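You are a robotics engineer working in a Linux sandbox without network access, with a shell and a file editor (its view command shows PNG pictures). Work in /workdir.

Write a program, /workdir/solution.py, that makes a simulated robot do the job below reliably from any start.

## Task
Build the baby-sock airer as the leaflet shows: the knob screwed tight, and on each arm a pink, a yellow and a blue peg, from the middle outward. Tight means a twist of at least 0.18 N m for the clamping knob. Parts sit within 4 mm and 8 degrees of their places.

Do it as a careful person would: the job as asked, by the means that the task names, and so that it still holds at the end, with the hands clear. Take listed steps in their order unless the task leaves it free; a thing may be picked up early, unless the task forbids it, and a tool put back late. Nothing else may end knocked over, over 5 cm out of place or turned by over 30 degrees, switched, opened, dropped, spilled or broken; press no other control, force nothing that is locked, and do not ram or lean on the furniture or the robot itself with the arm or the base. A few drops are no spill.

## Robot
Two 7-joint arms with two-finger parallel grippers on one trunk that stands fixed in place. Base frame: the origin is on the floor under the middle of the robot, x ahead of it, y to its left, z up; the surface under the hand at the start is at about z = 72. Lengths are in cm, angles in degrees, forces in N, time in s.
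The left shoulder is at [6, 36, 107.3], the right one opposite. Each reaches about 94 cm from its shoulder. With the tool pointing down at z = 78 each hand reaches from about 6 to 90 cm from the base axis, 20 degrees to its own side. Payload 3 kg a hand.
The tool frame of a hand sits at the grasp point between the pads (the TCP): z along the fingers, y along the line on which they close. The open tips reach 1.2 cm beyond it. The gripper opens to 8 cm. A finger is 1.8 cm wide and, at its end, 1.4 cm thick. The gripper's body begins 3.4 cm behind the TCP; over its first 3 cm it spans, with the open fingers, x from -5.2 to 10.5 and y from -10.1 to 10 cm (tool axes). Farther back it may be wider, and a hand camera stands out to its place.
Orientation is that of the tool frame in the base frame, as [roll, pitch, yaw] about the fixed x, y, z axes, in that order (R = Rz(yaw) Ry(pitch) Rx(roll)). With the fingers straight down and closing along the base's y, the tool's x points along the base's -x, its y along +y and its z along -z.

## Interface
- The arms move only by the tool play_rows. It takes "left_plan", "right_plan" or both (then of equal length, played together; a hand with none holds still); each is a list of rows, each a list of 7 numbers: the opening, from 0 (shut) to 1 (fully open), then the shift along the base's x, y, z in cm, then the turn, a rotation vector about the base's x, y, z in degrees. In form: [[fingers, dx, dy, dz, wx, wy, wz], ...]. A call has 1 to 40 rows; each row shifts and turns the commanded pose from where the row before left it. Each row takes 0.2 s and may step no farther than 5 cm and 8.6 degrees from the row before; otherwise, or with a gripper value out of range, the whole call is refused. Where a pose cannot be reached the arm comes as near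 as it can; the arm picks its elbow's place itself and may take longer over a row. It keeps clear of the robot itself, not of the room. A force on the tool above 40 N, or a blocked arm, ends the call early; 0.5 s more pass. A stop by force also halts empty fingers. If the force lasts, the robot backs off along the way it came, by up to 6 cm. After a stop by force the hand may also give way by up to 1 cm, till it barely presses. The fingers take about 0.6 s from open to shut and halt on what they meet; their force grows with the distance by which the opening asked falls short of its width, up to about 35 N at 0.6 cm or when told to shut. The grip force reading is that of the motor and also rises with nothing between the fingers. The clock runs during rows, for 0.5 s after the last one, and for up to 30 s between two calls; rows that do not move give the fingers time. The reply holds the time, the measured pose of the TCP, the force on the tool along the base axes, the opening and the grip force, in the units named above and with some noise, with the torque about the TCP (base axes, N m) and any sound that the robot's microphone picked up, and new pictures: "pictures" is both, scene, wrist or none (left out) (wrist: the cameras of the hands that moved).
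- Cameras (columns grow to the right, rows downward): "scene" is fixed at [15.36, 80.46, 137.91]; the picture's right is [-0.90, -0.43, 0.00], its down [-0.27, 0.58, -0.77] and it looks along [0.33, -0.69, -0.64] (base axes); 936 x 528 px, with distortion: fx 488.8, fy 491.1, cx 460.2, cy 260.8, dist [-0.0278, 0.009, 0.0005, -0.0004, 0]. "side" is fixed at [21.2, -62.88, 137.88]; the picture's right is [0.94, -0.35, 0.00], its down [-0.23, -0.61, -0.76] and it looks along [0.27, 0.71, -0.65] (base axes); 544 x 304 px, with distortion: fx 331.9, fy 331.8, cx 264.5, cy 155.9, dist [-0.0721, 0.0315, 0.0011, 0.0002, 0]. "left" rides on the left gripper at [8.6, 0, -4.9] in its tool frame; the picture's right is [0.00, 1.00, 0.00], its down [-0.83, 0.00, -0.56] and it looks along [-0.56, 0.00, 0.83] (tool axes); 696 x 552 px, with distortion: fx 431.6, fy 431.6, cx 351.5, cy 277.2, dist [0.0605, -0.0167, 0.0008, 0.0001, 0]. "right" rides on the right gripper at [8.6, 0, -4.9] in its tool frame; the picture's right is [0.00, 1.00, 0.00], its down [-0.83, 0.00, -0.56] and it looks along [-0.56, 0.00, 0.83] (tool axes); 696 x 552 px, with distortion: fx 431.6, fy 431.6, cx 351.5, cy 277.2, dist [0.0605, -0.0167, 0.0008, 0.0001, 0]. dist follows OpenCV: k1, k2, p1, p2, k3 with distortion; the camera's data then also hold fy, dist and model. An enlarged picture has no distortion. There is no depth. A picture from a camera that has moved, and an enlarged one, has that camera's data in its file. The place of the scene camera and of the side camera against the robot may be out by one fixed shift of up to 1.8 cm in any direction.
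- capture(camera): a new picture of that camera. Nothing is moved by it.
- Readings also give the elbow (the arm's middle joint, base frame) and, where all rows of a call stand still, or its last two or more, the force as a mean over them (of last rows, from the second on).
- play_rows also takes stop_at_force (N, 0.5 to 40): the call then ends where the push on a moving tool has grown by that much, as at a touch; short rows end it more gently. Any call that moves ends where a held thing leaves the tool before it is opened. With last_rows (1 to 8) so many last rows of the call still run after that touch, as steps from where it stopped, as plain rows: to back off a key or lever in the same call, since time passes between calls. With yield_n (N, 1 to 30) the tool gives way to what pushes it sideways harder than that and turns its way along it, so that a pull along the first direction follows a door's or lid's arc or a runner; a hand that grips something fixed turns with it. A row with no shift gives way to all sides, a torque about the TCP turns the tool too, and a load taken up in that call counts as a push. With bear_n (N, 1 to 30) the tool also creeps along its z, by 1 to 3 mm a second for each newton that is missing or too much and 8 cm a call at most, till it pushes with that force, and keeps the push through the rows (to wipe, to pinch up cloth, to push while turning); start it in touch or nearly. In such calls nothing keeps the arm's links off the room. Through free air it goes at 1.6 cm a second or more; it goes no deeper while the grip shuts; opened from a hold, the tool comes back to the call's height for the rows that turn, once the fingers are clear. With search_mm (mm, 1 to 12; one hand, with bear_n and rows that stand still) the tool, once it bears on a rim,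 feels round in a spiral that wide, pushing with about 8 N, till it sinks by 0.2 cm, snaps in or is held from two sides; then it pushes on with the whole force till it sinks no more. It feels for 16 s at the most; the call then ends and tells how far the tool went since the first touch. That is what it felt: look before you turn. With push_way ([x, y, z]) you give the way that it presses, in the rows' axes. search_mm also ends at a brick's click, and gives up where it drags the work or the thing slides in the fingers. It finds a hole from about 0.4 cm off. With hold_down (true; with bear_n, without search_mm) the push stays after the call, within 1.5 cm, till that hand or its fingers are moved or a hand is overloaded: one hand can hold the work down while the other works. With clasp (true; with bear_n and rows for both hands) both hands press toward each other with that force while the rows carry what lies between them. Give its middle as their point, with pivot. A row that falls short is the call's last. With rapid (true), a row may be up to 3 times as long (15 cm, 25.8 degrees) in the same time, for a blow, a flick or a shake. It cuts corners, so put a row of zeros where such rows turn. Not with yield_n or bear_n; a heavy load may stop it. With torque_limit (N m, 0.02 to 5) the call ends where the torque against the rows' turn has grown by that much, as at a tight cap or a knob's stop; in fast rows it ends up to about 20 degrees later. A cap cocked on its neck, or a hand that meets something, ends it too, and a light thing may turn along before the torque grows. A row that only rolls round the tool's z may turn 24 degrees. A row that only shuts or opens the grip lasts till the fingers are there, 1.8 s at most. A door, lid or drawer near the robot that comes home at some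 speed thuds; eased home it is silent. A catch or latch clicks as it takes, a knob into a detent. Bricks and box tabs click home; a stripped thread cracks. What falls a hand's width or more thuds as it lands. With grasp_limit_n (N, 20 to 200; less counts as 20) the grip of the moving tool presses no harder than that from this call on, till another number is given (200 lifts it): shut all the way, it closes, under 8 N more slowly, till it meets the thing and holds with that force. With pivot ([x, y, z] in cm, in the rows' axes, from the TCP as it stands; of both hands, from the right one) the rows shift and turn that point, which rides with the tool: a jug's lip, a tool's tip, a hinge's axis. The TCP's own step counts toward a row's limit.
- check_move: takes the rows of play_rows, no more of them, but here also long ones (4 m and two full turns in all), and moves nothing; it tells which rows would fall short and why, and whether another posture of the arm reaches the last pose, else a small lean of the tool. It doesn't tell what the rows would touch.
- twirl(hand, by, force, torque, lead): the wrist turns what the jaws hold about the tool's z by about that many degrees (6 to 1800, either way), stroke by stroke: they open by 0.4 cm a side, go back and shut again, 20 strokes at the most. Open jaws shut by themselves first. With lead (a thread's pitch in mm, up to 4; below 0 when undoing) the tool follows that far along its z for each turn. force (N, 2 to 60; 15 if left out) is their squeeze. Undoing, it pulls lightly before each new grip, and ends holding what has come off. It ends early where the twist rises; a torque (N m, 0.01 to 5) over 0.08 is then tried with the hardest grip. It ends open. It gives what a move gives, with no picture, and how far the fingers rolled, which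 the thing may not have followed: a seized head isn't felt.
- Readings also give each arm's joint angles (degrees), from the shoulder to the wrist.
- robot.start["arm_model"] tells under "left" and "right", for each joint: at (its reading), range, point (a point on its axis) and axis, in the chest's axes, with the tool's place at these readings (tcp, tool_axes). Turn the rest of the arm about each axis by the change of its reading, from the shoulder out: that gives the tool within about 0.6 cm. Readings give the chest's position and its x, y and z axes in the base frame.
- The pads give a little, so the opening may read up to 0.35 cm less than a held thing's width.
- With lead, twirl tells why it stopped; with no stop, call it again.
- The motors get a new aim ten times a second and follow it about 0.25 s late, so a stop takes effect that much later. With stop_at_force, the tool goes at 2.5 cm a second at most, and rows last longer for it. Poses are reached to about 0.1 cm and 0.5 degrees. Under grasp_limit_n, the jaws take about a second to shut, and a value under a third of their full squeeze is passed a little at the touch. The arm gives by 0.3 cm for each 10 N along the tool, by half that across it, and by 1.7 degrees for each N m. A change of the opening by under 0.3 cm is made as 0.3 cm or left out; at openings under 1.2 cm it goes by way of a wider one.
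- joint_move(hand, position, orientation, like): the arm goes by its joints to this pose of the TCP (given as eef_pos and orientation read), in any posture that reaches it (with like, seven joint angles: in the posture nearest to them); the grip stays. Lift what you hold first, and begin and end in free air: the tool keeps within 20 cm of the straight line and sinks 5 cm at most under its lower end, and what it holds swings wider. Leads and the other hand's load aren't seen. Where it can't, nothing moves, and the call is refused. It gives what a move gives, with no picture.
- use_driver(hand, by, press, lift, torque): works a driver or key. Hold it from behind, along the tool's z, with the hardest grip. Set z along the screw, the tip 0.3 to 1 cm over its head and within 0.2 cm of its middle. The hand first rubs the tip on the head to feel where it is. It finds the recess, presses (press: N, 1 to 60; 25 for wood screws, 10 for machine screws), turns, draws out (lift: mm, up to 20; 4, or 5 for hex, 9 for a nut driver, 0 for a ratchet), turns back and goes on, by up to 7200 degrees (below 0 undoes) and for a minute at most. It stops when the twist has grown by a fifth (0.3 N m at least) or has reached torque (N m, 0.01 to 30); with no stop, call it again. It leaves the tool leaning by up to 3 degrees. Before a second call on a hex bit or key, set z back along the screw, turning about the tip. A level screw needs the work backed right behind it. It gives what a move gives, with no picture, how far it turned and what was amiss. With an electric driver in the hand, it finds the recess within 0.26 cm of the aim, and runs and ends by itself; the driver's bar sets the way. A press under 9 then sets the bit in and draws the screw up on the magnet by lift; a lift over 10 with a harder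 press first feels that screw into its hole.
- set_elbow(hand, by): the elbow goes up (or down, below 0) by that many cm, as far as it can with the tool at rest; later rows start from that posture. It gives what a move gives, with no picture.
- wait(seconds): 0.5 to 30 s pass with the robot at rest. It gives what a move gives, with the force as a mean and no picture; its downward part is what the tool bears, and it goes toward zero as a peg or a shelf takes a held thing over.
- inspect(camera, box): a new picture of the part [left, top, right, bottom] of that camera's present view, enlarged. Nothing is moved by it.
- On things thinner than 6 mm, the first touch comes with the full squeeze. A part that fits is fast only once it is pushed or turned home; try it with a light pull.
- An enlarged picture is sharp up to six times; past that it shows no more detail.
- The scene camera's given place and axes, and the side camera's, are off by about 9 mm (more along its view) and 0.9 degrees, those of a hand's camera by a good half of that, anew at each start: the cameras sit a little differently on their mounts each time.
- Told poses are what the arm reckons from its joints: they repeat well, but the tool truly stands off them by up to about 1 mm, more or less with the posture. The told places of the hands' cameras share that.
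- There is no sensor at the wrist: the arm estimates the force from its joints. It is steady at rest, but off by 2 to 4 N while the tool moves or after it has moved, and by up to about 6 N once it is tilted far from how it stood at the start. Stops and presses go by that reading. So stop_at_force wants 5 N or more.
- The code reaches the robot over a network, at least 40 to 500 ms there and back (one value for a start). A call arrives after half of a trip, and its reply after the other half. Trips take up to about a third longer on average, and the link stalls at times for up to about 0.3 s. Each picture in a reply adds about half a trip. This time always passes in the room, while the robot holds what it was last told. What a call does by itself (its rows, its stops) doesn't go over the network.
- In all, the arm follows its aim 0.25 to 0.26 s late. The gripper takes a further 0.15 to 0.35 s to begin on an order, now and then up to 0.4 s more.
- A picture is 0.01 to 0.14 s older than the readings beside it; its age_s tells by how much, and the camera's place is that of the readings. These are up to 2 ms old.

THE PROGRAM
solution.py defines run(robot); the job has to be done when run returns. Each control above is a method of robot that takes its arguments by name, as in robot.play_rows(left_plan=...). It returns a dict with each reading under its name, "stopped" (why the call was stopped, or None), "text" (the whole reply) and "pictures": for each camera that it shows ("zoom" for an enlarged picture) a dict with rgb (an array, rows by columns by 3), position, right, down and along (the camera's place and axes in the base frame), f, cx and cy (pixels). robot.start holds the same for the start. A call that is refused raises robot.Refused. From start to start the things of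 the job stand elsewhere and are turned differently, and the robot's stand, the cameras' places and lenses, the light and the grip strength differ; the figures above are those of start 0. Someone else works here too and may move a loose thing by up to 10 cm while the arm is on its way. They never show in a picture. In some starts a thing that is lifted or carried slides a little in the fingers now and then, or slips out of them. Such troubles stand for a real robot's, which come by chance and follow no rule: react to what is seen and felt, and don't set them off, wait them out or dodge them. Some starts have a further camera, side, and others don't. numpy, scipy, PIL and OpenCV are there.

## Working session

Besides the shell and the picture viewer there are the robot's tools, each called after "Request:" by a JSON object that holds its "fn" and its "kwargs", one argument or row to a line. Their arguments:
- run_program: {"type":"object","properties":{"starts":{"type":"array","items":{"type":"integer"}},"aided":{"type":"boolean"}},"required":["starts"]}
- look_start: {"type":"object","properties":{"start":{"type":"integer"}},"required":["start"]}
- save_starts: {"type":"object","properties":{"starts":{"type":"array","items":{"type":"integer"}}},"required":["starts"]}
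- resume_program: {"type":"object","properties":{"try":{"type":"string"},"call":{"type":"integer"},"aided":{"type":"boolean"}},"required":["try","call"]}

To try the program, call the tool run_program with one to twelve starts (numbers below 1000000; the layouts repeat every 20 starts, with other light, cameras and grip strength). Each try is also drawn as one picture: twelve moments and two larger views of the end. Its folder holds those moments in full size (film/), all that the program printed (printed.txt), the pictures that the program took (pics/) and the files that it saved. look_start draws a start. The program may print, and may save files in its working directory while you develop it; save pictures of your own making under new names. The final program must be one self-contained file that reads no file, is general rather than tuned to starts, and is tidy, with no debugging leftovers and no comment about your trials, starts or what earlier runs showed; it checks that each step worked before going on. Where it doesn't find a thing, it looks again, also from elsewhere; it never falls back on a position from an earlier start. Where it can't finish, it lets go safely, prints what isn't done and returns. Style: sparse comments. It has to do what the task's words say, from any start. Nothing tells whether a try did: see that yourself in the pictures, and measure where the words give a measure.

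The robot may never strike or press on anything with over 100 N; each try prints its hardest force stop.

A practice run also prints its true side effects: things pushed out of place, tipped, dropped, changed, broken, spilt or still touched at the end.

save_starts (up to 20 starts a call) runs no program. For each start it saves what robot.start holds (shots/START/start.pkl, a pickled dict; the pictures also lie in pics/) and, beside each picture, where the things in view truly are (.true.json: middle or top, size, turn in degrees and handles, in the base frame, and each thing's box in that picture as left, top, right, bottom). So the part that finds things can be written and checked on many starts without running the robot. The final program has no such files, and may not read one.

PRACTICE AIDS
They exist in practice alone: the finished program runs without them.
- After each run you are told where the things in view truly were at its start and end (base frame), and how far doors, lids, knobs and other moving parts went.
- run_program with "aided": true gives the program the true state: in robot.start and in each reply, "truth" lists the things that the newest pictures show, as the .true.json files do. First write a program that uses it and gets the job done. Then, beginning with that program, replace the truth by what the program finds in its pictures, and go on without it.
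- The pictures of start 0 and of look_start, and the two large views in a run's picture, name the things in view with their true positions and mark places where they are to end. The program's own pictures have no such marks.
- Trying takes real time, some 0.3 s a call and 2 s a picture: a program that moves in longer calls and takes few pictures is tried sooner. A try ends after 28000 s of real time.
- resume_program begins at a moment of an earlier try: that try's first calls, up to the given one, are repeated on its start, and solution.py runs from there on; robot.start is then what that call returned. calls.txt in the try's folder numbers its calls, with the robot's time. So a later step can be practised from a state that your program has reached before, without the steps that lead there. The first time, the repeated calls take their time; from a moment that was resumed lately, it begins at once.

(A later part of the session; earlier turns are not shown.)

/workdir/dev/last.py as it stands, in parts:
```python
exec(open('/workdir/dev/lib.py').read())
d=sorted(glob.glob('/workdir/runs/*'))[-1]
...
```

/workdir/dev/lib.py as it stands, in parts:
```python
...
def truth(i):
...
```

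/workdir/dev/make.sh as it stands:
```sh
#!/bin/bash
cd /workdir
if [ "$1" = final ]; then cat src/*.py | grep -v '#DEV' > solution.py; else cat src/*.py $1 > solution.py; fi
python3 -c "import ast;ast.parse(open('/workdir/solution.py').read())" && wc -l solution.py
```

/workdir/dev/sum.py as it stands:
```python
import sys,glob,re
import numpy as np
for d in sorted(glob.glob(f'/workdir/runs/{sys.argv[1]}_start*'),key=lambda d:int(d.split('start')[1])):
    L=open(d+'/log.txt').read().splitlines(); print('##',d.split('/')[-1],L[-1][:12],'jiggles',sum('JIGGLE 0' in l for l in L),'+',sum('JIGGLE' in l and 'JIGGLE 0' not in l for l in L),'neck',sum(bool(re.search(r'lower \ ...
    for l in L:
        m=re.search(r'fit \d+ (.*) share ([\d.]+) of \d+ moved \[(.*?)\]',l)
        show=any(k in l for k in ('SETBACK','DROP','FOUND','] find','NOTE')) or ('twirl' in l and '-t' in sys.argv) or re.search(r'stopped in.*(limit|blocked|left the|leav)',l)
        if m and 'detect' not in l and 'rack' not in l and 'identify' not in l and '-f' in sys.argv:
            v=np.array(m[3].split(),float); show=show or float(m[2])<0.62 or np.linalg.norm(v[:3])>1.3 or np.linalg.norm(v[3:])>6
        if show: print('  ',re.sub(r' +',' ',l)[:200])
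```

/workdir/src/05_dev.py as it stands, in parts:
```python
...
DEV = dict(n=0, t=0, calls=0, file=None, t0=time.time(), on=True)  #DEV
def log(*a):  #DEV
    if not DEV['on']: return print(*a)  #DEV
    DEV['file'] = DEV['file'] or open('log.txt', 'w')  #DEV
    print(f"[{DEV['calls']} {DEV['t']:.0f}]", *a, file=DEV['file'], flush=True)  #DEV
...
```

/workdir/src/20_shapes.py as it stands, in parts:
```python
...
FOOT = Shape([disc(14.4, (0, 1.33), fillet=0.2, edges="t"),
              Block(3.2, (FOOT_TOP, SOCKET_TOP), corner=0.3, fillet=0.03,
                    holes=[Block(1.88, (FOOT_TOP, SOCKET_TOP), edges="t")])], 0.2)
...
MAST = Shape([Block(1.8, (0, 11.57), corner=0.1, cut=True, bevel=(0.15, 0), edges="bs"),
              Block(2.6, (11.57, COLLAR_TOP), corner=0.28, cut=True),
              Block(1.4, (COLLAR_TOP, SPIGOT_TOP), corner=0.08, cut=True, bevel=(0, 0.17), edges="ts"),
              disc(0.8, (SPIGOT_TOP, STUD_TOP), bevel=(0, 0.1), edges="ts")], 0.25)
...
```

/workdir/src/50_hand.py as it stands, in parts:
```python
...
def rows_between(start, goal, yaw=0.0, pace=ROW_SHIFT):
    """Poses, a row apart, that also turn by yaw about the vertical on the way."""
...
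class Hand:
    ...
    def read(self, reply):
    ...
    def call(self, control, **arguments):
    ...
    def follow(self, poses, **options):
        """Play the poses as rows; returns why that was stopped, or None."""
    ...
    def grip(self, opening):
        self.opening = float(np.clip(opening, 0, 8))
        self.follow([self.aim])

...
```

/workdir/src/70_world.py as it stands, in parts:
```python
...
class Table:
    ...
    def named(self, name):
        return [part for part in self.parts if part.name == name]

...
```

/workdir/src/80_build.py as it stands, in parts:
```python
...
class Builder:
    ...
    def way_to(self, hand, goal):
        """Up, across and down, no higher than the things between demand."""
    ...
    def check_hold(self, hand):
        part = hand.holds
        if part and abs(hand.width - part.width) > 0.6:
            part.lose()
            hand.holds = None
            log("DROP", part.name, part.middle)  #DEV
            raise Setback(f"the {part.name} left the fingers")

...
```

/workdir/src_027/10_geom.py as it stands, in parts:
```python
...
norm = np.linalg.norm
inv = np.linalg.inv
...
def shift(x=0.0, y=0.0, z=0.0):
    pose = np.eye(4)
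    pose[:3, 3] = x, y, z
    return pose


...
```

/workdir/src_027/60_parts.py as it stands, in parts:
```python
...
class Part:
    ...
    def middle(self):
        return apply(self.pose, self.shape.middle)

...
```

Request:
{"fn": "run_program", "kwargs": {
  "starts": [20,31,34,41,43,45,46,47,49,53,55,56]
}}

```text
start 20: the program ran to its end; ended at 847 s after 326 calls; force stops 0; side effects: none; picture: runs/029_start20/film.png
truly, at the start (base frame, cm): weighted airer foot middle [46.9, 9.1, 74.3], turned -20.0 degrees; drip dish middle [46.3, 44.0, 73.4], turned -88.0 degrees; square mast middle [32.8, 31.6, 80.8], turned -88.0 degrees; square hub middle [33.9, 49.4, 73.6], turned 83.0 degrees; airer arm middle [50.3, -11.7, 74.4], turned -4.0 degrees; pink hanging peg middle [32.7, -17.5, 76.4], turned -94.0 degrees; yellow hanging peg middle [38.5, -13.9, 76.4], turned -94.0 degrees; blue hanging peg middle [33.2, -9.5, 76.4], turned -94.0 degrees; airer arm middle [49.9, -17.6, 74.4], turned -4.0 degrees; pink hanging peg middle [31.9, -29.5, 76.4], turned -94.0 degrees; yellow hanging peg middle [37.8, -25.9, 76.4], turned -94.0 degrees; blue hanging peg middle [32.4, -21.5, 76.4], turned -94.0 degrees; airer arm middle [49.5, -23.6, 74.4], turned -4.0 degrees; pink hanging peg middle [38.3, -17.9, 76.4], turned -94.0 degrees; yellow hanging peg middle [32.9, -13.5, 76.4], turned -94.0 degrees; blue hanging peg middle [38.8, -9.9, 76.4], turned -94.0 degrees
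truly, at the end (base frame, cm): weighted airer foot middle [46.9, 9.1, 74.3], turned -21.0 degrees; drip dish middle [47.0, 9.0, 74.5], turned -154.0 degrees; square mast middle [46.9, 9.1, 81.9], turned -111.0 degrees; square hub middle [46.9, 9.1, 86.8], turned -21.0 degrees; airer arm middle [44.2, 2.0, 87.4], turned -111.0 degrees; pink hanging peg middle [44.9, 3.9, 86.6], turned -111.0 degrees; yellow hanging peg middle [50.1, 17.5, 86.6], turned -111.0 degrees; blue hanging peg middle [42.4, -2.4, 86.6], turned -111.0 degrees; airer arm middle [49.6, 16.1, 87.4], turned 69.0 degrees; pink hanging peg middle [52.1, 7.0, 86.6], turned -22.0 degrees; yellow hanging peg middle [38.6, 12.4, 86.6], turned -21.0 degrees; blue hanging peg middle [58.5, 4.6, 86.6], turned -21.0 degrees; airer arm middle [54.0, 6.3, 87.4], turned -21.0 degrees; pink hanging peg middle [48.9, 14.3, 86.6], turned -112.0 degrees; yellow hanging peg middle [43.7, 0.7, 86.6], turned -111.0 degrees; blue hanging peg middle [51.3, 20.7, 86.6], turned -111.0 degrees
real time 2906

start 31: the program ran to its end; ended at 836 s after 341 calls; force stops 0; side effects: none; picture: runs/029_start31/film.png
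truly, at the start (base frame, cm): weighted airer foot middle [51.8, 6.4, 74.3], turned 58.0 degrees; drip dish middle [50.9, 45.4, 73.4], turned -87.0 degrees; square mast middle [37.7, 32.7, 80.8], turned -87.0 degrees; square hub middle [36.9, 45.2, 73.6], turned -87.0 degrees; airer arm middle [53.8, -10.8, 74.4], turned -1.0 degrees; pink hanging peg middle [36.6, -17.6, 76.4], turned -91.0 degrees; yellow hanging peg middle [42.2, -13.7, 76.4], turned -91.0 degrees; blue hanging peg middle [36.7, -9.6, 76.4], turned -91.0 degrees; airer arm middle [53.7, -16.8, 74.4], turned -1.0 degrees; pink hanging peg middle [36.5, -29.6, 76.4], turned -91.0 degrees; yellow hanging peg middle [42.1, -25.7, 76.4], turned -91.0 degrees; blue hanging peg middle [36.5, -21.6, 76.4], turned -91.0 degrees; airer arm middle [53.7, -22.8, 74.4], turned -1.0 degrees; pink hanging peg middle [42.2, -17.7, 76.4], turned -91.0 degrees; yellow hanging peg middle [36.6, -13.6, 76.4], turned -91.0 degrees; blue hanging peg middle [42.3, -9.7, 76.4], turned -91.0 degrees
truly, at the end (base frame, cm): weighted airer foot middle [51.6, 6.5, 74.3], turned 55.0 degrees; drip dish middle [51.5, 6.5, 74.5], turned -123.0 degrees; square mast middle [51.5, 6.5, 81.9], turned -125.0 degrees; square hub middle [51.6, 6.5, 86.8], turned -126.0 degrees; airer arm middle [47.2, 0.3, 87.4], turned -126.0 degrees; pink hanging peg middle [56.0, 3.1, 86.6], turned -37.0 degrees; yellow hanging peg middle [56.8, 13.8, 86.6], turned -126.0 degrees; blue hanging peg middle [58.8, 16.5, 86.6], turned -126.0 degrees; airer arm middle [56.0, 12.6, 87.4], turned 54.0 degrees; pink hanging peg middle [54.8, 11.0, 86.6], turned -126.0 degrees; yellow hanging peg middle [44.3, 11.8, 86.6], turned -37.0 degrees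; blue hanging peg middle [44.3, -3.6, 86.6], turned -126.0 degrees; airer arm middle [57.6, 1.9, 87.4], turned -37.0 degrees; pink hanging peg middle [48.3, 2.0, 86.6], turned -126.0 degrees; yellow hanging peg middle [46.4, -0.8, 86.6], turned -125.0 degrees; blue hanging peg middle [61.5, -1.0, 86.6], turned -37.0 degrees
real time 2855

start 34: the program ran to its end; ended at 855 s after 337 calls; force stops 0; side effects: none; picture: runs/029_start34/film.png
truly, at the start (base frame, cm): weighted airer foot middle [48.6, 4.9, 74.3], turned 158.0 degrees; drip dish middle [50.9, 46.3, 73.4], turned -86.0 degrees; square mast middle [37.8, 33.4, 80.8], turned -86.0 degrees; square hub middle [37.9, 39.7, 73.6], turned 4.0 degrees; airer arm middle [52.5, -12.4, 74.4], turned -1.0 degrees; pink hanging peg middle [35.3, -19.3, 76.4], turned -91.0 degrees; yellow hanging peg middle [40.9, -15.3, 76.4], turned -91.0 degrees; blue hanging peg middle [35.3, -11.3, 76.4], turned -91.0 degrees; airer arm middle [52.4, -18.4, 74.4], turned -1.0 degrees; pink hanging peg middle [35.2, -31.3, 76.4], turned -91.0 degrees; yellow hanging peg middle [40.8, -27.3, 76.4], turned -91.0 degrees; blue hanging peg middle [35.2, -23.3, 76.4], turned -91.0 degrees; airer arm middle [52.4, -24.4, 74.4], turned -1.0 degrees; pink hanging peg middle [40.9, -19.3, 76.4], turned -91.0 degrees; yellow hanging peg middle [35.3, -15.3, 76.4], turned -91.0 degrees; blue hanging peg middle [40.9, -11.3, 76.4], turned -91.0 degrees
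truly, at the end (base frame, cm): weighted airer foot middle [48.6, 4.9, 74.3], turned 157.0 degrees; drip dish middle [48.6, 4.8, 74.5], turned -154.0 degrees; square mast middle [48.5, 4.8, 81.9], turned -113.0 degrees; square hub middle [48.5, 4.8, 86.8], turned -24.0 degrees; airer arm middle [45.5, -2.1, 87.4], turned -113.0 degrees; pink hanging peg middle [46.3, -0.3, 86.6], turned -113.0 degrees; yellow hanging peg middle [56.7, 1.1, 86.6], turned -25.0 degrees; blue hanging peg middle [53.5, 16.2, 86.6], turned -114.0 degrees; airer arm middle [55.4, 1.7, 87.4], turned -25.0 degrees; pink hanging peg middle [43.4, 7.2, 86.6], turned -24.0 degrees; yellow hanging peg middle [40.3, 8.5, 86.6], turned -24.0 degrees; blue hanging peg middle [43.6, -6.6, 86.6], turned -113.0 degrees; airer arm middle [51.6, 11.7, 87.4], turned 67.0 degrees; pink hanging peg middle [50.8, 9.9, 86.6], turned -113.0 degrees; yellow hanging peg middle [52.2, 13.0, 86.6], turned -113.0 degrees; blue hanging peg middle [37.2, 9.9, 86.6], turned -23.0 degrees
real time 2719

start 41: the program ran to its end; ended at 777 s after 324 calls; force stops 0; side effects: none; picture: runs/029_start41/film.png
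truly, at the start (base frame, cm): weighted airer foot middle [49.7, 7.2, 74.3], turned 63.0 degrees; drip dish middle [52.5, 42.9, 73.4], turned -91.0 degrees; square mast middle [38.4, 31.1, 80.8], turned -91.0 degrees; square hub middle [38.7, 45.6, 73.6], turned 112.0 degrees; airer arm middle [54.6, -18.2, 74.4], turned -4.0 degrees; pink hanging peg middle [37.1, -24.1, 76.4], turned -94.0 degrees; yellow hanging peg middle [42.9, -20.5, 76.4], turned -94.0 degrees; blue hanging peg middle [37.6, -16.1, 76.4], turned -94.0 degrees; airer arm middle [54.2, -24.2, 74.4], turned -4.0 degrees; pink hanging peg middle [36.3, -36.1, 76.4], turned -94.0 degrees; yellow hanging peg middle [42.2, -32.4, 76.4], turned -94.0 degrees; blue hanging peg middle [36.8, -28.1, 76.4], turned -94.0 degrees; airer arm middle [53.9, -30.2, 74.4], turned -4.0 degrees; pink hanging peg middle [42.7, -24.5, 76.4], turned -94.0 degrees; yellow hanging peg middle [37.3, -20.1, 76.4], turned -94.0 degrees; blue hanging peg middle [43.2, -16.5, 76.4], turned -94.0 degrees
truly, at the end (base frame, cm): weighted airer foot middle [49.7, 7.1, 74.3], turned 60.0 degrees; drip dish middle [49.7, 7.1, 74.5], turned -121.0 degrees; square mast middle [49.7, 7.1, 81.9], turned -120.0 degrees; square hub middle [49.7, 7.1, 86.8], turned 59.0 degrees; airer arm middle [45.8, 0.6, 87.4], turned -121.0 degrees; pink hanging peg middle [46.9, 2.3, 86.6], turned -121.0 degrees; yellow hanging peg middle [57.4, 2.5, 86.6], turned -30.0 degrees; blue hanging peg middle [56.0, 17.8, 86.6], turned -120.0 degrees; airer arm middle [56.2, 3.2, 87.4], turned -31.0 degrees; pink hanging peg middle [52.6, 11.9, 86.6], turned -120.0 degrees; yellow hanging peg middle [42.0, 11.7, 86.6], turned -30.0 degrees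; blue hanging peg middle [43.3, -3.5, 86.7], turned -120.0 degrees; airer arm middle [53.5, 13.6, 87.4], turned 60.0 degrees; pink hanging peg middle [45.0, 10.0, 86.6], turned -30.0 degrees; yellow hanging peg middle [45.1, -0.6, 86.7], turned -121.0 degrees; blue hanging peg middle [60.4, 0.8, 86.7], turned -31.0 degrees
real time 2579

start 43: the program ran to its end; ended at 769 s after 325 calls; force stops 0; side effects: none; picture: runs/029_start43/film.png
truly, at the start (base frame, cm): weighted airer foot middle [50.2, 8.2, 74.3], turned 162.0 degrees; drip dish middle [51.4, 44.0, 73.4], turned -89.0 degrees; square mast middle [37.8, 31.7, 80.8], turned -89.0 degrees; square hub middle [36.2, 47.0, 73.6], turned 104.0 degrees; airer arm middle [51.4, -12.0, 74.4], turned 1.0 degrees; pink hanging peg middle [34.4, -19.2, 76.4], turned -89.0 degrees; yellow hanging peg middle [39.9, -15.2, 76.4], turned -89.0 degrees; blue hanging peg middle [34.3, -11.2, 76.4], turned -89.0 degrees; airer arm middle [51.5, -18.0, 74.4], turned 1.0 degrees; pink hanging peg middle [34.5, -31.2, 76.4], turned -89.0 degrees; yellow hanging peg middle [40.1, -27.2, 76.4], turned -89.0 degrees; blue hanging peg middle [34.4, -23.2, 76.4], turned -89.0 degrees; airer arm middle [51.6, -24.0, 74.4], turned 1.0 degrees; pink hanging peg middle [40.0, -19.2, 76.4], turned -89.0 degrees; yellow hanging peg middle [34.3, -15.2, 76.4], turned -89.0 degrees; blue hanging peg middle [39.9, -11.2, 76.4], turned -89.0 degrees
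truly, at the end (base frame, cm): weighted airer foot middle [50.2, 8.0, 74.3], turned 160.0 degrees; drip dish middle [50.3, 8.0, 74.5], turned -109.0 degrees; square mast middle [50.1, 8.0, 81.9], turned -109.0 degrees; square hub middle [50.1, 8.0, 86.8], turned 69.0 degrees; airer arm middle [47.5, 0.9, 87.4], turned -110.0 degrees; pink hanging peg middle [52.1, 13.2, 86.6], turned -111.0 degrees; yellow hanging peg middle [58.6, 4.9, 86.6], turned -21.0 degrees; blue hanging peg middle [54.4, 19.6, 86.6], turned -110.0 degrees; airer arm middle [52.8, 15.1, 87.4], turned 70.0 degrees; pink hanging peg middle [55.4, 6.0, 86.6], turned -22.0 degrees; yellow hanging peg middle [41.7, 11.0, 86.6], turned -19.0 degrees; blue hanging peg middle [45.9, -3.7, 86.7], turned -110.0 degrees; airer arm middle [57.2, 5.3, 87.4], turned -21.0 degrees; pink hanging peg middle [48.2, 2.8, 86.6], turned -110.0 degrees; yellow hanging peg middle [53.3, 16.4, 86.6], turned -111.0 degrees; blue hanging peg middle [38.5, 12.1, 86.6], turned -19.0 degrees
real time 2734

start 45: the program ran to its end; ended at 850 s after 317 calls; force stops 0; side effects: none; picture: runs/029_start45/film.png
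truly, at the start (base frame, cm): weighted airer foot middle [49.2, 8.3, 74.3], turned 83.0 degrees; drip dish middle [51.9, 46.5, 73.4], turned -93.0 degrees; square mast middle [37.3, 35.3, 80.8], turned -93.0 degrees; square hub middle [38.9, 52.7, 73.6], turned 166.0 degrees; airer arm middle [52.0, -11.0, 74.4], turned 4.0 degrees; pink hanging peg middle [35.4, -19.1, 76.4], turned -86.0 degrees; yellow hanging peg middle [40.7, -14.8, 76.4], turned -86.0 degrees; blue hanging peg middle [34.9, -11.1, 76.4], turned -86.0 degrees; airer arm middle [52.4, -17.0, 74.4], turned 4.0 degrees; pink hanging peg middle [36.2, -31.1, 76.4], turned -86.0 degrees; yellow hanging peg middle [41.5, -26.7, 76.4], turned -86.0 degrees; blue hanging peg middle [35.7, -23.1, 76.4], turned -86.0 degrees; airer arm middle [52.9, -22.9, 74.4], turned 4.0 degrees; pink hanging peg middle [41.0, -18.7, 76.4], turned -86.0 degrees; yellow hanging peg middle [35.1, -15.1, 76.4], turned -86.0 degrees; blue hanging peg middle [40.4, -10.8, 76.4], turned -86.0 degrees
truly, at the end (base frame, cm): weighted airer foot middle [49.1, 8.2, 74.3], turned 81.0 degrees; drip dish middle [49.1, 8.1, 74.5], turned -148.0 degrees; square mast middle [49.1, 8.2, 81.9], turned -100.0 degrees; square hub middle [49.1, 8.2, 86.8], turned 80.0 degrees; airer arm middle [47.8, 0.7, 87.4], turned -100.0 degrees; pink hanging peg middle [50.1, 13.7, 86.6], turned -100.0 degrees; yellow hanging peg middle [40.2, 9.8, 86.6], turned -10.0 degrees; blue hanging peg middle [46.9, -4.0, 86.7], turned -99.0 degrees; airer arm middle [50.4, 15.6, 87.4], turned 80.0 degrees; pink hanging peg middle [54.6, 7.1, 86.6], turned -12.0 degrees; yellow hanging peg middle [57.9, 6.5, 86.6], turned -11.0 degrees; blue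 hanging peg middle [36.9, 10.3, 86.6], turned -10.0 degrees; airer arm middle [56.5, 6.7, 87.4], turned -11.0 degrees; pink hanging peg middle [48.1, 2.7, 86.6], turned -100.0 degrees; yellow hanging peg middle [50.6, 17.0, 86.6], turned -100.0 degrees; blue hanging peg middle [51.2, 20.4, 86.6], turned -100.0 degrees
real time 2657

start 46: the program ran to its end; ended at 732 s after 314 calls; force stops 0; side effects: none; picture: runs/029_start46/film.png
truly, at the start (base frame, cm): weighted airer foot middle [52.5, -0.6, 74.3], turned -157.0 degrees; drip dish middle [56.9, 43.7, 73.4], turned -90.0 degrees; square mast middle [43.0, 31.7, 80.8], turned -90.0 degrees; square hub middle [43.3, 42.8, 73.6], turned 81.0 degrees; airer arm middle [60.9, -17.9, 74.4], turned -4.0 degrees; pink hanging peg middle [43.2, -23.6, 76.4], turned -94.0 degrees; yellow hanging peg middle [49.1, -20.0, 76.4], turned -94.0 degrees; blue hanging peg middle [43.9, -15.6, 76.4], turned -94.0 degrees; airer arm middle [60.4, -23.9, 74.4], turned -4.0 degrees; pink hanging peg middle [42.3, -35.5, 76.4], turned -94.0 degrees; yellow hanging peg middle [48.2, -32.0, 76.4], turned -94.0 degrees; blue hanging peg middle [42.9, -27.6, 76.4], turned -94.0 degrees; airer arm middle [60.0, -29.9, 74.4], turned -4.0 degrees; pink hanging peg middle [48.8, -24.0, 76.4], turned -94.0 degrees; yellow hanging peg middle [43.6, -19.6, 76.4], turned -94.0 degrees; blue hanging peg middle [49.5, -16.0, 76.4], turned -94.0 degrees
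truly, at the end (base frame, cm): weighted airer foot middle [52.5, -0.5, 74.3], turned -155.0 degrees; drip dish middle [52.5, -0.5, 74.5], turned -155.0 degrees; square mast middle [52.4, -0.4, 81.9], turned -155.0 degrees; square hub middle [52.4, -0.5, 86.8], turned 25.0 degrees; airer arm middle [55.7, -7.3, 87.4], turned -64.0 degrees; pink hanging peg middle [50.1, 4.7, 86.6], turned -66.0 degrees; yellow hanging peg middle [48.7, 7.7, 86.6], turned -66.0 degrees; blue hanging peg middle [63.6, 4.9, 86.6], turned -154.0 degrees; airer arm middle [59.2, 2.8, 87.4], turned 26.0 degrees; pink hanging peg middle [54.9, -5.5, 86.6], turned -65.0 degrees; yellow hanging peg middle [56.3, -8.6, 86.6], turned -65.0 degrees; blue hanging peg middle [47.4, 10.8, 86.6], turned -66.0 degrees; airer arm middle [45.6, -3.7, 87.4], turned -154.0 degrees; pink hanging peg middle [57.5, 1.9, 86.6], turned -154.0 degrees; yellow hanging peg middle [60.5, 3.4, 86.6], turned -154.0 degrees; blue hanging peg middle [41.3, -5.8, 86.7], turned 26.0 degrees
real time 2652

start 47: the program ran to its end; ended at 805 s after 330 calls; force stops 0; side effects: none; picture: runs/029_start47/film.png
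truly, at the start (base frame, cm): weighted airer foot middle [47.7, 11.4, 74.3], turned 52.0 degrees; drip dish middle [52.1, 43.5, 73.4], turned -91.0 degrees; square mast middle [38.0, 31.8, 80.8], turned -91.0 degrees; square hub middle [37.3, 39.2, 73.6], turned -129.0 degrees; airer arm middle [54.8, -12.0, 74.4], turned -1.0 degrees; pink hanging peg middle [37.5, -18.8, 76.4], turned -91.0 degrees; yellow hanging peg middle [43.2, -14.8, 76.4], turned -91.0 degrees; blue hanging peg middle [37.6, -10.8, 76.4], turned -91.0 degrees; airer arm middle [54.7, -18.0, 74.4], turned -1.0 degrees; pink hanging peg middle [37.4, -30.8, 76.4], turned -91.0 degrees; yellow hanging peg middle [43.0, -26.8, 76.4], turned -91.0 degrees; blue hanging peg middle [37.5, -22.8, 76.4], turned -91.0 degrees; airer arm middle [54.6, -24.0, 74.4], turned -1.0 degrees; pink hanging peg middle [43.1, -18.8, 76.4], turned -91.0 degrees; yellow hanging peg middle [37.6, -14.8, 76.4], turned -91.0 degrees; blue hanging peg middle [43.2, -10.8, 76.4], turned -91.0 degrees
truly, at the end (base frame, cm): weighted airer foot middle [47.7, 11.4, 74.3], turned 52.0 degrees; drip dish middle [47.7, 11.4, 74.5], turned -129.0 degrees; square mast middle [47.7, 11.4, 81.9], turned -128.0 degrees; square hub middle [47.7, 11.4, 86.8], turned -128.0 degrees; airer arm middle [43.1, 5.4, 87.4], turned -127.0 degrees; pink hanging peg middle [44.3, 7.0, 86.6], turned -127.0 degrees; yellow hanging peg middle [53.2, 18.4, 86.6], turned -128.0 degrees; blue hanging peg middle [40.2, 1.4, 86.6], turned -126.0 degrees; airer arm middle [52.4, 17.3, 87.4], turned 52.0 degrees; pink hanging peg middle [43.3, 15.0, 86.6], turned -39.0 degrees; yellow hanging peg middle [54.7, 5.8, 86.6], turned -38.0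 degrees; blue hanging peg middle [38.1, 19.2, 86.6], turned -39.0 degrees; airer arm middle [53.6, 6.7, 87.4], turned -38.0 degrees; pink hanging peg middle [51.1, 15.8, 86.6], turned -128.0 degrees; yellow hanging peg middle [42.3, 4.2, 86.6], turned -127.0 degrees; blue hanging peg middle [55.4, 21.1, 86.6], turned -128.0 degrees
real time 2749

start 49: the program ran to its end; ended at 864 s after 326 calls; force stops 0; side effects: none; picture: runs/029_start49/film.png
truly, at the start (base frame, cm): weighted airer foot middle [46.6, 7.8, 74.3], turned -38.0 degrees; drip dish middle [46.8, 42.1, 73.4], turned -92.0 degrees; square mast middle [32.6, 30.5, 80.8], turned -92.0 degrees; square hub middle [32.2, 46.5, 73.6], turned -42.0 degrees; airer arm middle [49.5, -15.6, 74.4], turned 1.0 degrees; pink hanging peg middle [32.5, -23.1, 76.4], turned -89.0 degrees; yellow hanging peg middle [38.0, -18.9, 76.4], turned -89.0 degrees; blue hanging peg middle [32.3, -15.1, 76.4], turned -89.0 degrees; airer arm middle [49.6, -21.6, 74.4], turned 1.0 degrees; pink hanging peg middle [32.8, -35.1, 76.4], turned -89.0 degrees; yellow hanging peg middle [38.3, -30.9, 76.4], turned -89.0 degrees; blue hanging peg middle [32.6, -27.1, 76.4], turned -89.0 degrees; airer arm middle [49.8, -27.6, 74.4], turned 1.0 degrees; pink hanging peg middle [38.1, -22.9, 76.4], turned -89.0 degrees; yellow hanging peg middle [32.4, -19.1, 76.4], turned -89.0 degrees; blue hanging peg middle [37.9, -14.9, 76.4], turned -89.0 degrees
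truly, at the end (base frame, cm): weighted airer foot middle [46.6, 7.6, 74.3], turned -42.0 degrees; drip dish middle [46.6, 7.7, 74.5], turned -133.0 degrees; square mast middle [46.6, 7.6, 81.9], turned -132.0 degrees; square hub middle [46.6, 7.6, 86.8], turned -132.0 degrees; airer arm middle [41.5, 2.0, 87.4], turned -132.0 degrees; pink hanging peg middle [50.7, 3.9, 86.6], turned -44.0 degrees; yellow hanging peg middle [53.2, 1.5, 86.6], turned -41.0 degrees; blue hanging peg middle [54.8, 16.9, 86.6], turned -132.0 degrees; airer arm middle [51.6, 13.2, 87.4], turned 48.0 degrees; pink hanging peg middle [42.4, 11.4, 86.6], turned -42.0 degrees; yellow hanging peg middle [39.9, 13.7, 86.6], turned -40.0 degrees; blue hanging peg middle [37.4, 16.0, 86.6], turned -42.0 degrees; airer arm middle [52.1, 2.5, 87.4], turned -42.0 degrees; pink hanging peg middle [42.8, 3.5, 86.6], turned -132.0 degrees; yellow hanging peg middle [52.5, 14.3, 86.6], turned -132.0 degrees; blue hanging peg middle [38.2, -1.5, 86.7], turned -132.0 degrees
real time 2787

start 53: the program ran to its end; ended at 740 s after 316 calls; force stops 0; side effects: none; picture: runs/029_start53/film.png
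truly, at the start (base frame, cm): weighted airer foot middle [42.8, 19.8, 74.3], turned 44.0 degrees; drip dish middle [47.1, 56.2, 73.4], turned -94.0 degrees; square mast middle [32.4, 45.1, 80.8], turned -94.0 degrees; square hub middle [32.1, 51.5, 73.6], turned 76.0 degrees; airer arm middle [46.8, -3.1, 74.4], turned 2.0 degrees; pink hanging peg middle [29.8, -10.6, 76.4], turned -88.0 degrees; yellow hanging peg middle [35.3, -6.4, 76.4], turned -88.0 degrees; blue hanging peg middle [29.6, -2.6, 76.4], turned -88.0 degrees; airer arm middle [46.9, -9.1, 74.4], turned 2.0 degrees; pink hanging peg middle [30.1, -22.5, 76.4], turned -88.0 degrees; yellow hanging peg middle [35.6, -18.4, 76.4], turned -88.0 degrees; blue hanging peg middle [29.9, -14.6, 76.4], turned -88.0 degrees; airer arm middle [47.1, -15.1, 74.4], turned 2.0 degrees; pink hanging peg middle [35.4, -10.4, 76.4], turned -88.0 degrees; yellow hanging peg middle [29.7, -6.6, 76.4], turned -88.0 degrees; blue hanging peg middle [35.2, -2.4, 76.4], turned -88.0 degrees
truly, at the end (base frame, cm): weighted airer foot middle [42.8, 19.8, 74.3], turned 43.0 degrees; drip dish middle [42.8, 19.8, 74.5], turned -139.0 degrees; square mast middle [42.8, 19.8, 81.9], turned -137.0 degrees; square hub middle [42.8, 19.8, 86.8], turned -47.0 degrees; airer arm middle [47.9, 14.2, 87.4], turned -47.0 degrees; pink hanging peg middle [38.9, 23.7, 86.6], turned -44.0 degrees; yellow hanging peg middle [36.3, 13.5, 86.6], turned -136.0 degrees; blue hanging peg middle [34.0, 28.5, 86.6], turned -45.0 degrees; airer arm middle [37.3, 14.5, 87.4], turned -136.0 degrees; pink hanging peg middle [46.6, 15.7, 86.6], turned -47.0 degrees; yellow hanging peg middle [48.9, 13.2, 86.6], turned -47.0 degrees;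 blue hanging peg middle [51.8, 28.2, 86.6], turned 43.0 degrees; airer arm middle [48.3, 24.9, 87.4], turned 43.0 degrees; pink hanging peg middle [38.8, 15.9, 86.6], turned -137.0 degrees; yellow hanging peg middle [36.4, 26.1, 86.6], turned -45.0 degrees; blue hanging peg middle [33.9, 11.2, 86.7], turned -137.0 degrees
real time 2712

start 55: the program ran to its end; ended at 815 s after 333 calls; force stops 0; side effects: none; picture: runs/029_start55/film.png
truly, at the start (base frame, cm): weighted airer foot middle [51.9, 12.5, 74.3], turned 104.0 degrees; drip dish middle [56.3, 44.8, 73.4], turned -86.0 degrees; square mast middle [43.3, 31.9, 80.8], turned -86.0 degrees; square hub middle [42.3, 44.4, 73.6], turned -86.0 degrees; airer arm middle [59.8, -13.0, 74.4], turned -6.0 degrees; pink hanging peg middle [42.0, -18.2, 76.4], turned -96.0 degrees; yellow hanging peg middle [48.0, -14.8, 76.4], turned -96.0 degrees; blue hanging peg middle [42.9, -10.2, 76.4], turned -96.0 degrees; airer arm middle [59.2, -19.0, 74.4], turned -6.0 degrees; pink hanging peg middle [40.8, -30.1, 76.4], turned -96.0 degrees; yellow hanging peg middle [46.8, -26.7, 76.4], turned -96.0 degrees; blue hanging peg middle [41.6, -22.1, 76.4], turned -96.0 degrees; airer arm middle [58.6, -25.0, 74.4], turned -6.0 degrees; pink hanging peg middle [47.6, -18.8, 76.4], turned -96.0 degrees; yellow hanging peg middle [42.5, -14.2, 76.4], turned -96.0 degrees; blue hanging peg middle [48.5, -10.8, 76.4], turned -96.0 degrees
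truly, at the end (base frame, cm): weighted airer foot middle [51.9, 12.5, 74.3], turned 105.0 degrees; drip dish middle [51.9, 12.4, 74.5], turned -116.0 degrees; square mast middle [51.9, 12.5, 81.9], turned -75.0 degrees; square hub middle [51.9, 12.5, 86.8], turned -166.0 degrees; airer arm middle [59.3, 14.4, 87.4], turned 15.0 degrees; pink hanging peg middle [57.3, 13.9, 86.6], turned 15.0 degrees; yellow hanging peg middle [49.7, 21.2, 86.6], turned -76.0 degrees; blue hanging peg middle [39.9, 9.4, 86.6], turned -166.0 degrees; airer arm middle [50.1, 19.8, 87.4], turned 104.0 degrees; pink hanging peg middle [53.3, 7.0, 86.6], turned -75.0 degrees; yellow hanging peg middle [43.2, 10.3, 86.6], turned 14.0 degrees; blue hanging peg middle [64.0, 15.6, 86.6], turned 15.0 degrees; airer arm middle [44.6, 10.6, 87.4], turned -166.0 degrees; pink hanging peg middle [50.6, 17.9, 86.6], turned -76.0 degrees; yellow hanging peg middle [60.7, 14.8, 86.6], turned -165.0 degrees; blue hanging peg middle [48.8, 24.5, 86.6], turned -76.0 degrees
real time 2637

start 56: the program ran to its end; ended at 763 s after 332 calls; force stops 0; side effects: none; picture: runs/029_start56/film.png
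truly, at the start (base frame, cm): weighted airer foot middle [49.0, 14.6, 74.3], turned 116.0 degrees; drip dish middle [52.2, 46.1, 73.4], turned -91.0 degrees; square mast middle [38.1, 34.4, 80.8], turned -91.0 degrees; square hub middle [37.9, 42.9, 73.6], turned -4.0 degrees; airer arm middle [51.9, -11.7, 74.4], turned -1.0 degrees; pink hanging peg middle [34.6, -18.5, 76.4], turned -91.0 degrees; yellow hanging peg middle [40.3, -14.5, 76.4], turned -91.0 degrees; blue hanging peg middle [34.8, -10.5, 76.4], turned -91.0 degrees; airer arm middle [51.8, -17.7, 74.4], turned -1.0 degrees; pink hanging peg middle [34.4, -30.5, 76.4], turned -91.0 degrees; yellow hanging peg middle [40.1, -26.5, 76.4], turned -91.0 degrees; blue hanging peg middle [34.6, -22.5, 76.4], turned -91.0 degrees; airer arm middle [51.7, -23.7, 74.4], turned -1.0 degrees; pink hanging peg middle [40.2, -18.5, 76.4], turned -91.0 degrees; yellow hanging peg middle [34.7, -14.5, 76.4], turned -91.0 degrees; blue hanging peg middle [40.4, -10.5, 76.4], turned -91.0 degrees
truly, at the end (base frame, cm): weighted airer foot middle [49.0, 14.6, 74.3], turned 116.0 degrees; drip dish middle [49.0, 14.7, 74.5], turned -110.0 degrees; square mast middle [49.0, 14.6, 81.9], turned -155.0 degrees; square hub middle [49.0, 14.6, 86.8], turned -67.0 degrees; airer arm middle [56.0, 17.6, 87.4], turned 23.0 degrees; pink hanging peg middle [51.1, 9.5, 86.6], turned -67.0 degrees; yellow hanging peg middle [45.4, 22.9, 86.6], turned -67.0 degrees; blue hanging peg middle [53.7, 3.2, 86.7], turned -67.0 degrees; airer arm middle [51.9, 7.7, 87.4], turned -67.0 degrees; pink hanging peg middle [54.1, 16.8, 86.6], turned 23.0 degrees; yellow hanging peg middle [40.8, 10.9, 86.7], turned 25.0 degrees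; blue hanging peg middle [60.4, 19.5, 86.6], turned 23.0 degrees; airer arm middle [46.0, 21.6, 87.4], turned 113.0 degrees; pink hanging peg middle [46.8, 19.8, 86.6], turned -67.0 degrees; yellow hanging peg middle [52.5, 6.4, 86.6], turned -67.0 degrees; blue hanging peg middle [37.7, 9.5, 86.7], turned -155.0 degrees
real time 2493
```

```bash
cd /workdir && cp -r src src_029 && python3 dev/sum.py 029 -f | grep -v "doubtful \[\]\|NOTE airer" | cut -c1-130; grep -h "twirl" runs/029_start*/log.txt | sed 's/.*q \[[^]]*\]//' | sed 's/[0-9.]\+/N/g' | sort | uniq -c | cut -c1-420; grep -h "twirl" runs/029_start{20,31}/log.txt | sed 's/.*q \[[^]]*\]//' | cut -c1-400; grep -h "heard" runs/029_start*/log.txt | cut -c1-160
```

```text
## 029_start20 [326 846]    jiggles 6 + 3 neck 10
   [241 663] SETBACK the yellow peg is not in its place
## 029_start31 [341 836]    jiggles 11 + 7 neck 12
   [153 427] fit 153 pink peg share 0.97 of 197 moved [-0.04 0.03 -0.15 -0.14 -0.09 15.84] at [56.16 2.99 93.04]
   [266 666] fit 266 yellow peg share 0.92 of 192 moved [-0.01 -0. -0.19 -0.26 0.08 10.95] at [58.85 0.97 93.06]
   [297 739] fit 297 blue peg share 0.90 of 195 moved [ 0. -0.02 -0.09 -0.42 0.19 -10.58] at [41.7 13.9 93.17]
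## 029_start34 [337 855]    jiggles 7 + 5 neck 8
   [106 197] fit 106 hub share 0.58 of 96 moved [ 0.21 0.32 0.09 -0.58 0.04 2.2 ] at [48.88 4.95 87.01]
   [302 787] SETBACK the blue peg is not in its place
## 029_start41 [324 777]    jiggles 8 + 4 neck 8
## 029_start43 [325 769]    jiggles 6 + 5 neck 7
## 029_start45 [317 850]    jiggles 6 + 2 neck 8
   [102 204] fit 102 arm share 0.11 of 340 moved [ 0.01 0.03 0.07 -0.01 -0.06 -0.15] at [ 53.27 -28.83 74.44]
   [102 204] SETBACK the arm is not where it was
   [102 204] find arm [ 53.27 -28.86 74.37]
   [108 244] FOUND arm [ 52.26 -19.36 74.4 ] tilt 1 yaw -7
   [153 489] fit 153 pink peg share 0.93 of 194 moved [-0.03 0.02 -0.36 0.06 0.67 -9.66] at [48.15 2.64 92.85]
   [180 549] fit 180 pink peg share 0.93 of 205 moved [ 0. -0.03 -0.19 -0.81 0.26 -17.31] at [43.6 8.92 93. ]
   [234 666] fit 234 yellow peg share 0.94 of 200 moved [ -0.01 -0.02 -0.39 0.04 0.22 -11.88] at [50.41 17.06 92.95]
   [250 706] fit 250 yellow peg share 0.94 of 187 moved [ -0.02 -0. -0.09 0.14 0.31 -13.12] at [47.62 -0.71 93.01]
   [292 790] fit 292 blue peg share 0.96 of 190 moved [-0.02 -0.09 -0.05 0.21 0.17 -9.26] at [50.82 20.38 93.1 ]
## 029_start46 [314 732]    jiggles 8 + 2 neck 11
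## 029_start47 [330 805]    jiggles 13 + 6 neck 14
## 029_start49 [326 863]    jiggles 8 + 7 neck 10
## 029_start53 [316 740]    jiggles 10 + 5 neck 13
   [241 577] fit 241 yellow peg share 0.95 of 204 moved [ 0.01 0.04 -0.23 0.24 0.16 18.82] at [49.35 25.98 92.94]
   [255 606] fit 255 blue peg share 0.86 of 200 moved [ 0.02 0.02 -0.09 -0.36 0.01 -20.77] at [33.74 11.42 93.13]
   [301 705] fit 301 blue peg share 0.92 of 187 moved [-0.1 0.09 -0.06 -0.76 -0.41 -9.44] at [33.57 28.64 93.3 ]
## 029_start55 [333 815]    jiggles 4 + 4 neck 9
   [67 130] fit 67 arm share 0.19 of 336 moved [ 0.03 -0.09 0.17 -0.02 -0.49 -0.63] at [ 57.93 -31.01 74.55]
   [67 130] SETBACK the arm is not where it was
   [67 130] find arm [ 57.9 -30.92 74.37]
   [73 168] FOUND arm [ 56.31 -28.32 73.86] tilt 17 yaw -6
   [151 463] fit 151 pink peg share 0.89 of 192 moved [-0.03 0.01 -0.51 -0.08 0.34 -6.78] at [50.37 17.98 92.65]
   [256 659] SETBACK the yellow peg is not in its place
## 029_start56 [332 763]    jiggles 8 + 1 neck 8
   [12 35] fit 12 dish share 0.98 of 380 moved [-1.06 -1.55 0.11 -0.05 0.17 0. ] at [51.14 44.58 73.45]
     24   {'fingers rolled': N, 'strokes': N}
     12  the twist at the wrist rose to the torque asked for {'fingers rolled': N, 'strokes': N}
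  {'fingers rolled': 1080.0, 'strokes': 7}
  {'fingers rolled': 900.0, 'strokes': 6}
 the twist at the wrist rose to the torque asked for {'fingers rolled': 184.0, 'strokes': 4}
  {'fingers rolled': 1130.0, 'strokes': 7}
  {'fingers rolled': 900.0, 'strokes': 6}
 the twist at the wrist rose to the torque asked for {'fingers rolled': 153.0, 'strokes': 3}
```

View /workdir/runs/029_start31/film.png

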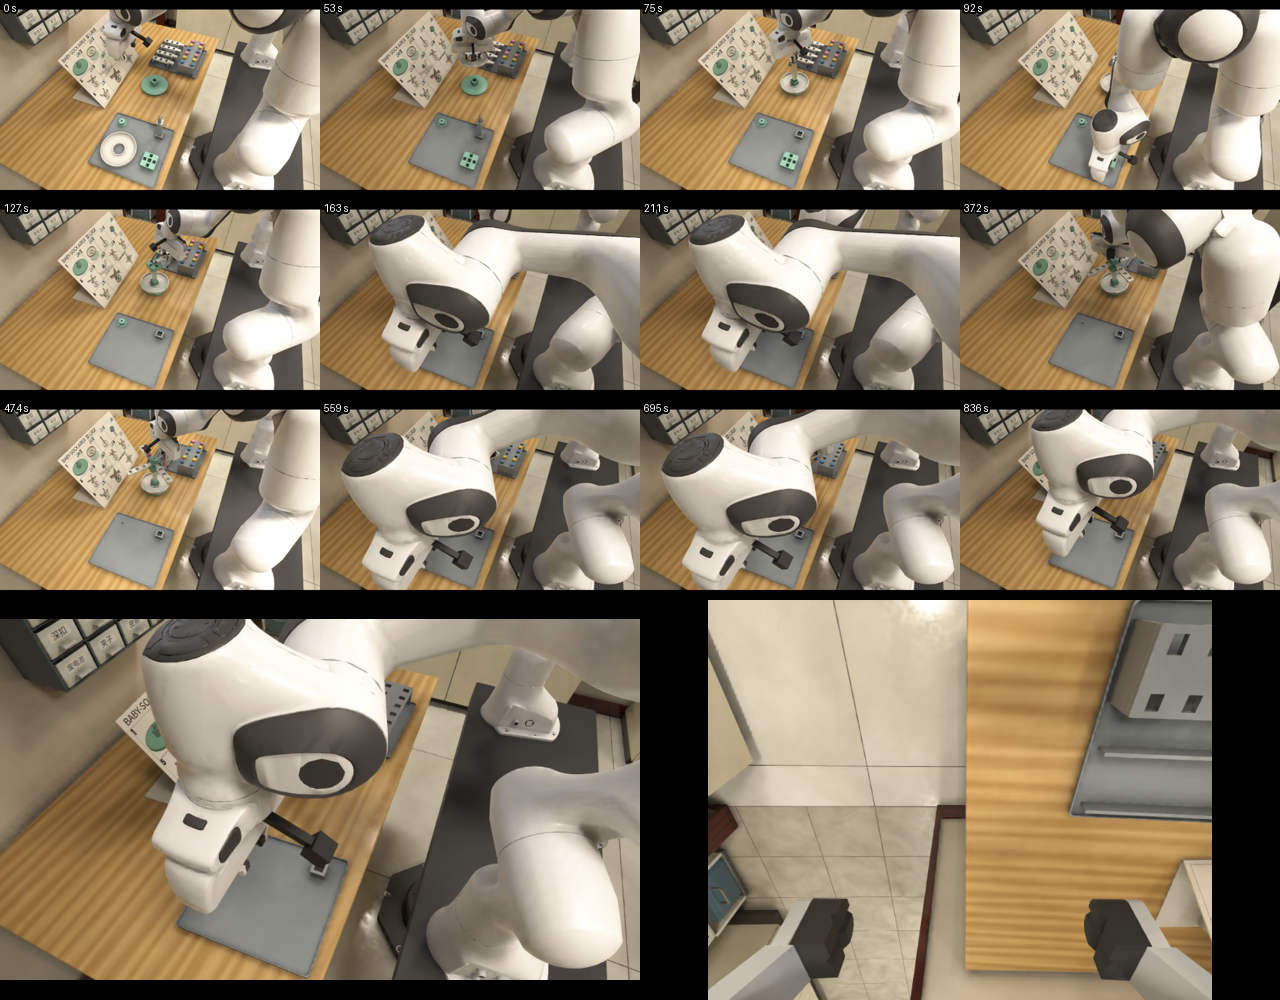

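```bash
cd /workdir && python3 - <<'E'
exec(open('/workdir/dev/lib.py').read())
plans={21:{('pink peg',1):'lift',('pink peg',3):0,('yellow peg',1):0.5,('blue peg',2):0.75},
23:{('pink peg',2):0.3,('yellow peg',2):0.6,('blue peg',3):0},
25:{('pink peg',1):0.5,('yellow peg',3):0.9,('blue peg',4):0.2},
26:{('pink peg',4):0.7,('yellow peg',1):'lift',('blue peg',1):0.4},
27:{('mast',1):0,('pink peg',1):0.85,('blue peg',1):0.15},
28:{('mast',1):0.5,('yellow peg',1):0.1},
32:{('knob',1):0,('pink peg',1):0.2,('yellow peg',4):0.45},
35:{('knob',1):0.5,('blue peg',1):0.6},
36:{('hub',1):0.5,('arm',2):0.5},
37:{('dish',1):0.5,('arm',1):0.3,('arm',4):0.7},
38:{('mast',1):0,('knob',1):0.8},
42:{('mast',1):0.2,('hub',1):0.8}}
keys={}
for st,p in plans.items():
    f=[q for s,q in truth(st) if s is FOOT][0]; d=[q for s,q in truth(st) if s is MAST][0]
    keys[tuple(float(v) for v in np.r_[f[:2,3],d[:2,3]].round(1))]=p
open('/workdir/dev/x_drop.py','w').write('\nPLANS = '+repr(keys)+'''
COUNT = {}
def dev_drop(b, option):
    hand, part = option.hand, option.part
    if 'plan' not in DEV:
        here = np.r_[b.table.named('foot')[0].middle[:2], b.table.named('mast')[0].middle[:2]]
        DEV['plan'] = PLANS[min(PLANS, key=lambda k: norm(here - k))]
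    seen = COUNT.setdefault(part.name, [])
    if part in seen: return
    seen.append(part)
    how = DEV['plan'].get((part.name, len(seen)))
    if how is None: return
    if how == 'lift':
        hand.follow(rows_between(hand.aim, shift(z=-4.7) @ hand.aim, pace=0.6), stop_at_force=6)
    elif how:
        goal = option.joint.goal(option.joint.marks[0] + 2) @ inv(part.local)
        way = b.way_to(hand, goal)
        far = norm((goal - hand.aim)[:2, 3])
        n = next(i for i, p in enumerate(way) if norm((p - hand.aim)[:2, 3]) >= how * far)
        hand.follow(way[:n + 1])
    log('NOTE inject', part.name, how, part.middle)
    hand.grip(part.width + 1.2); hand.call('wait', seconds=0.5); hand.grip(0)
    b.check_hold(hand)
''')
E
dev/make.sh dev/x_drop.py
```

```text
1989 solution.py
```

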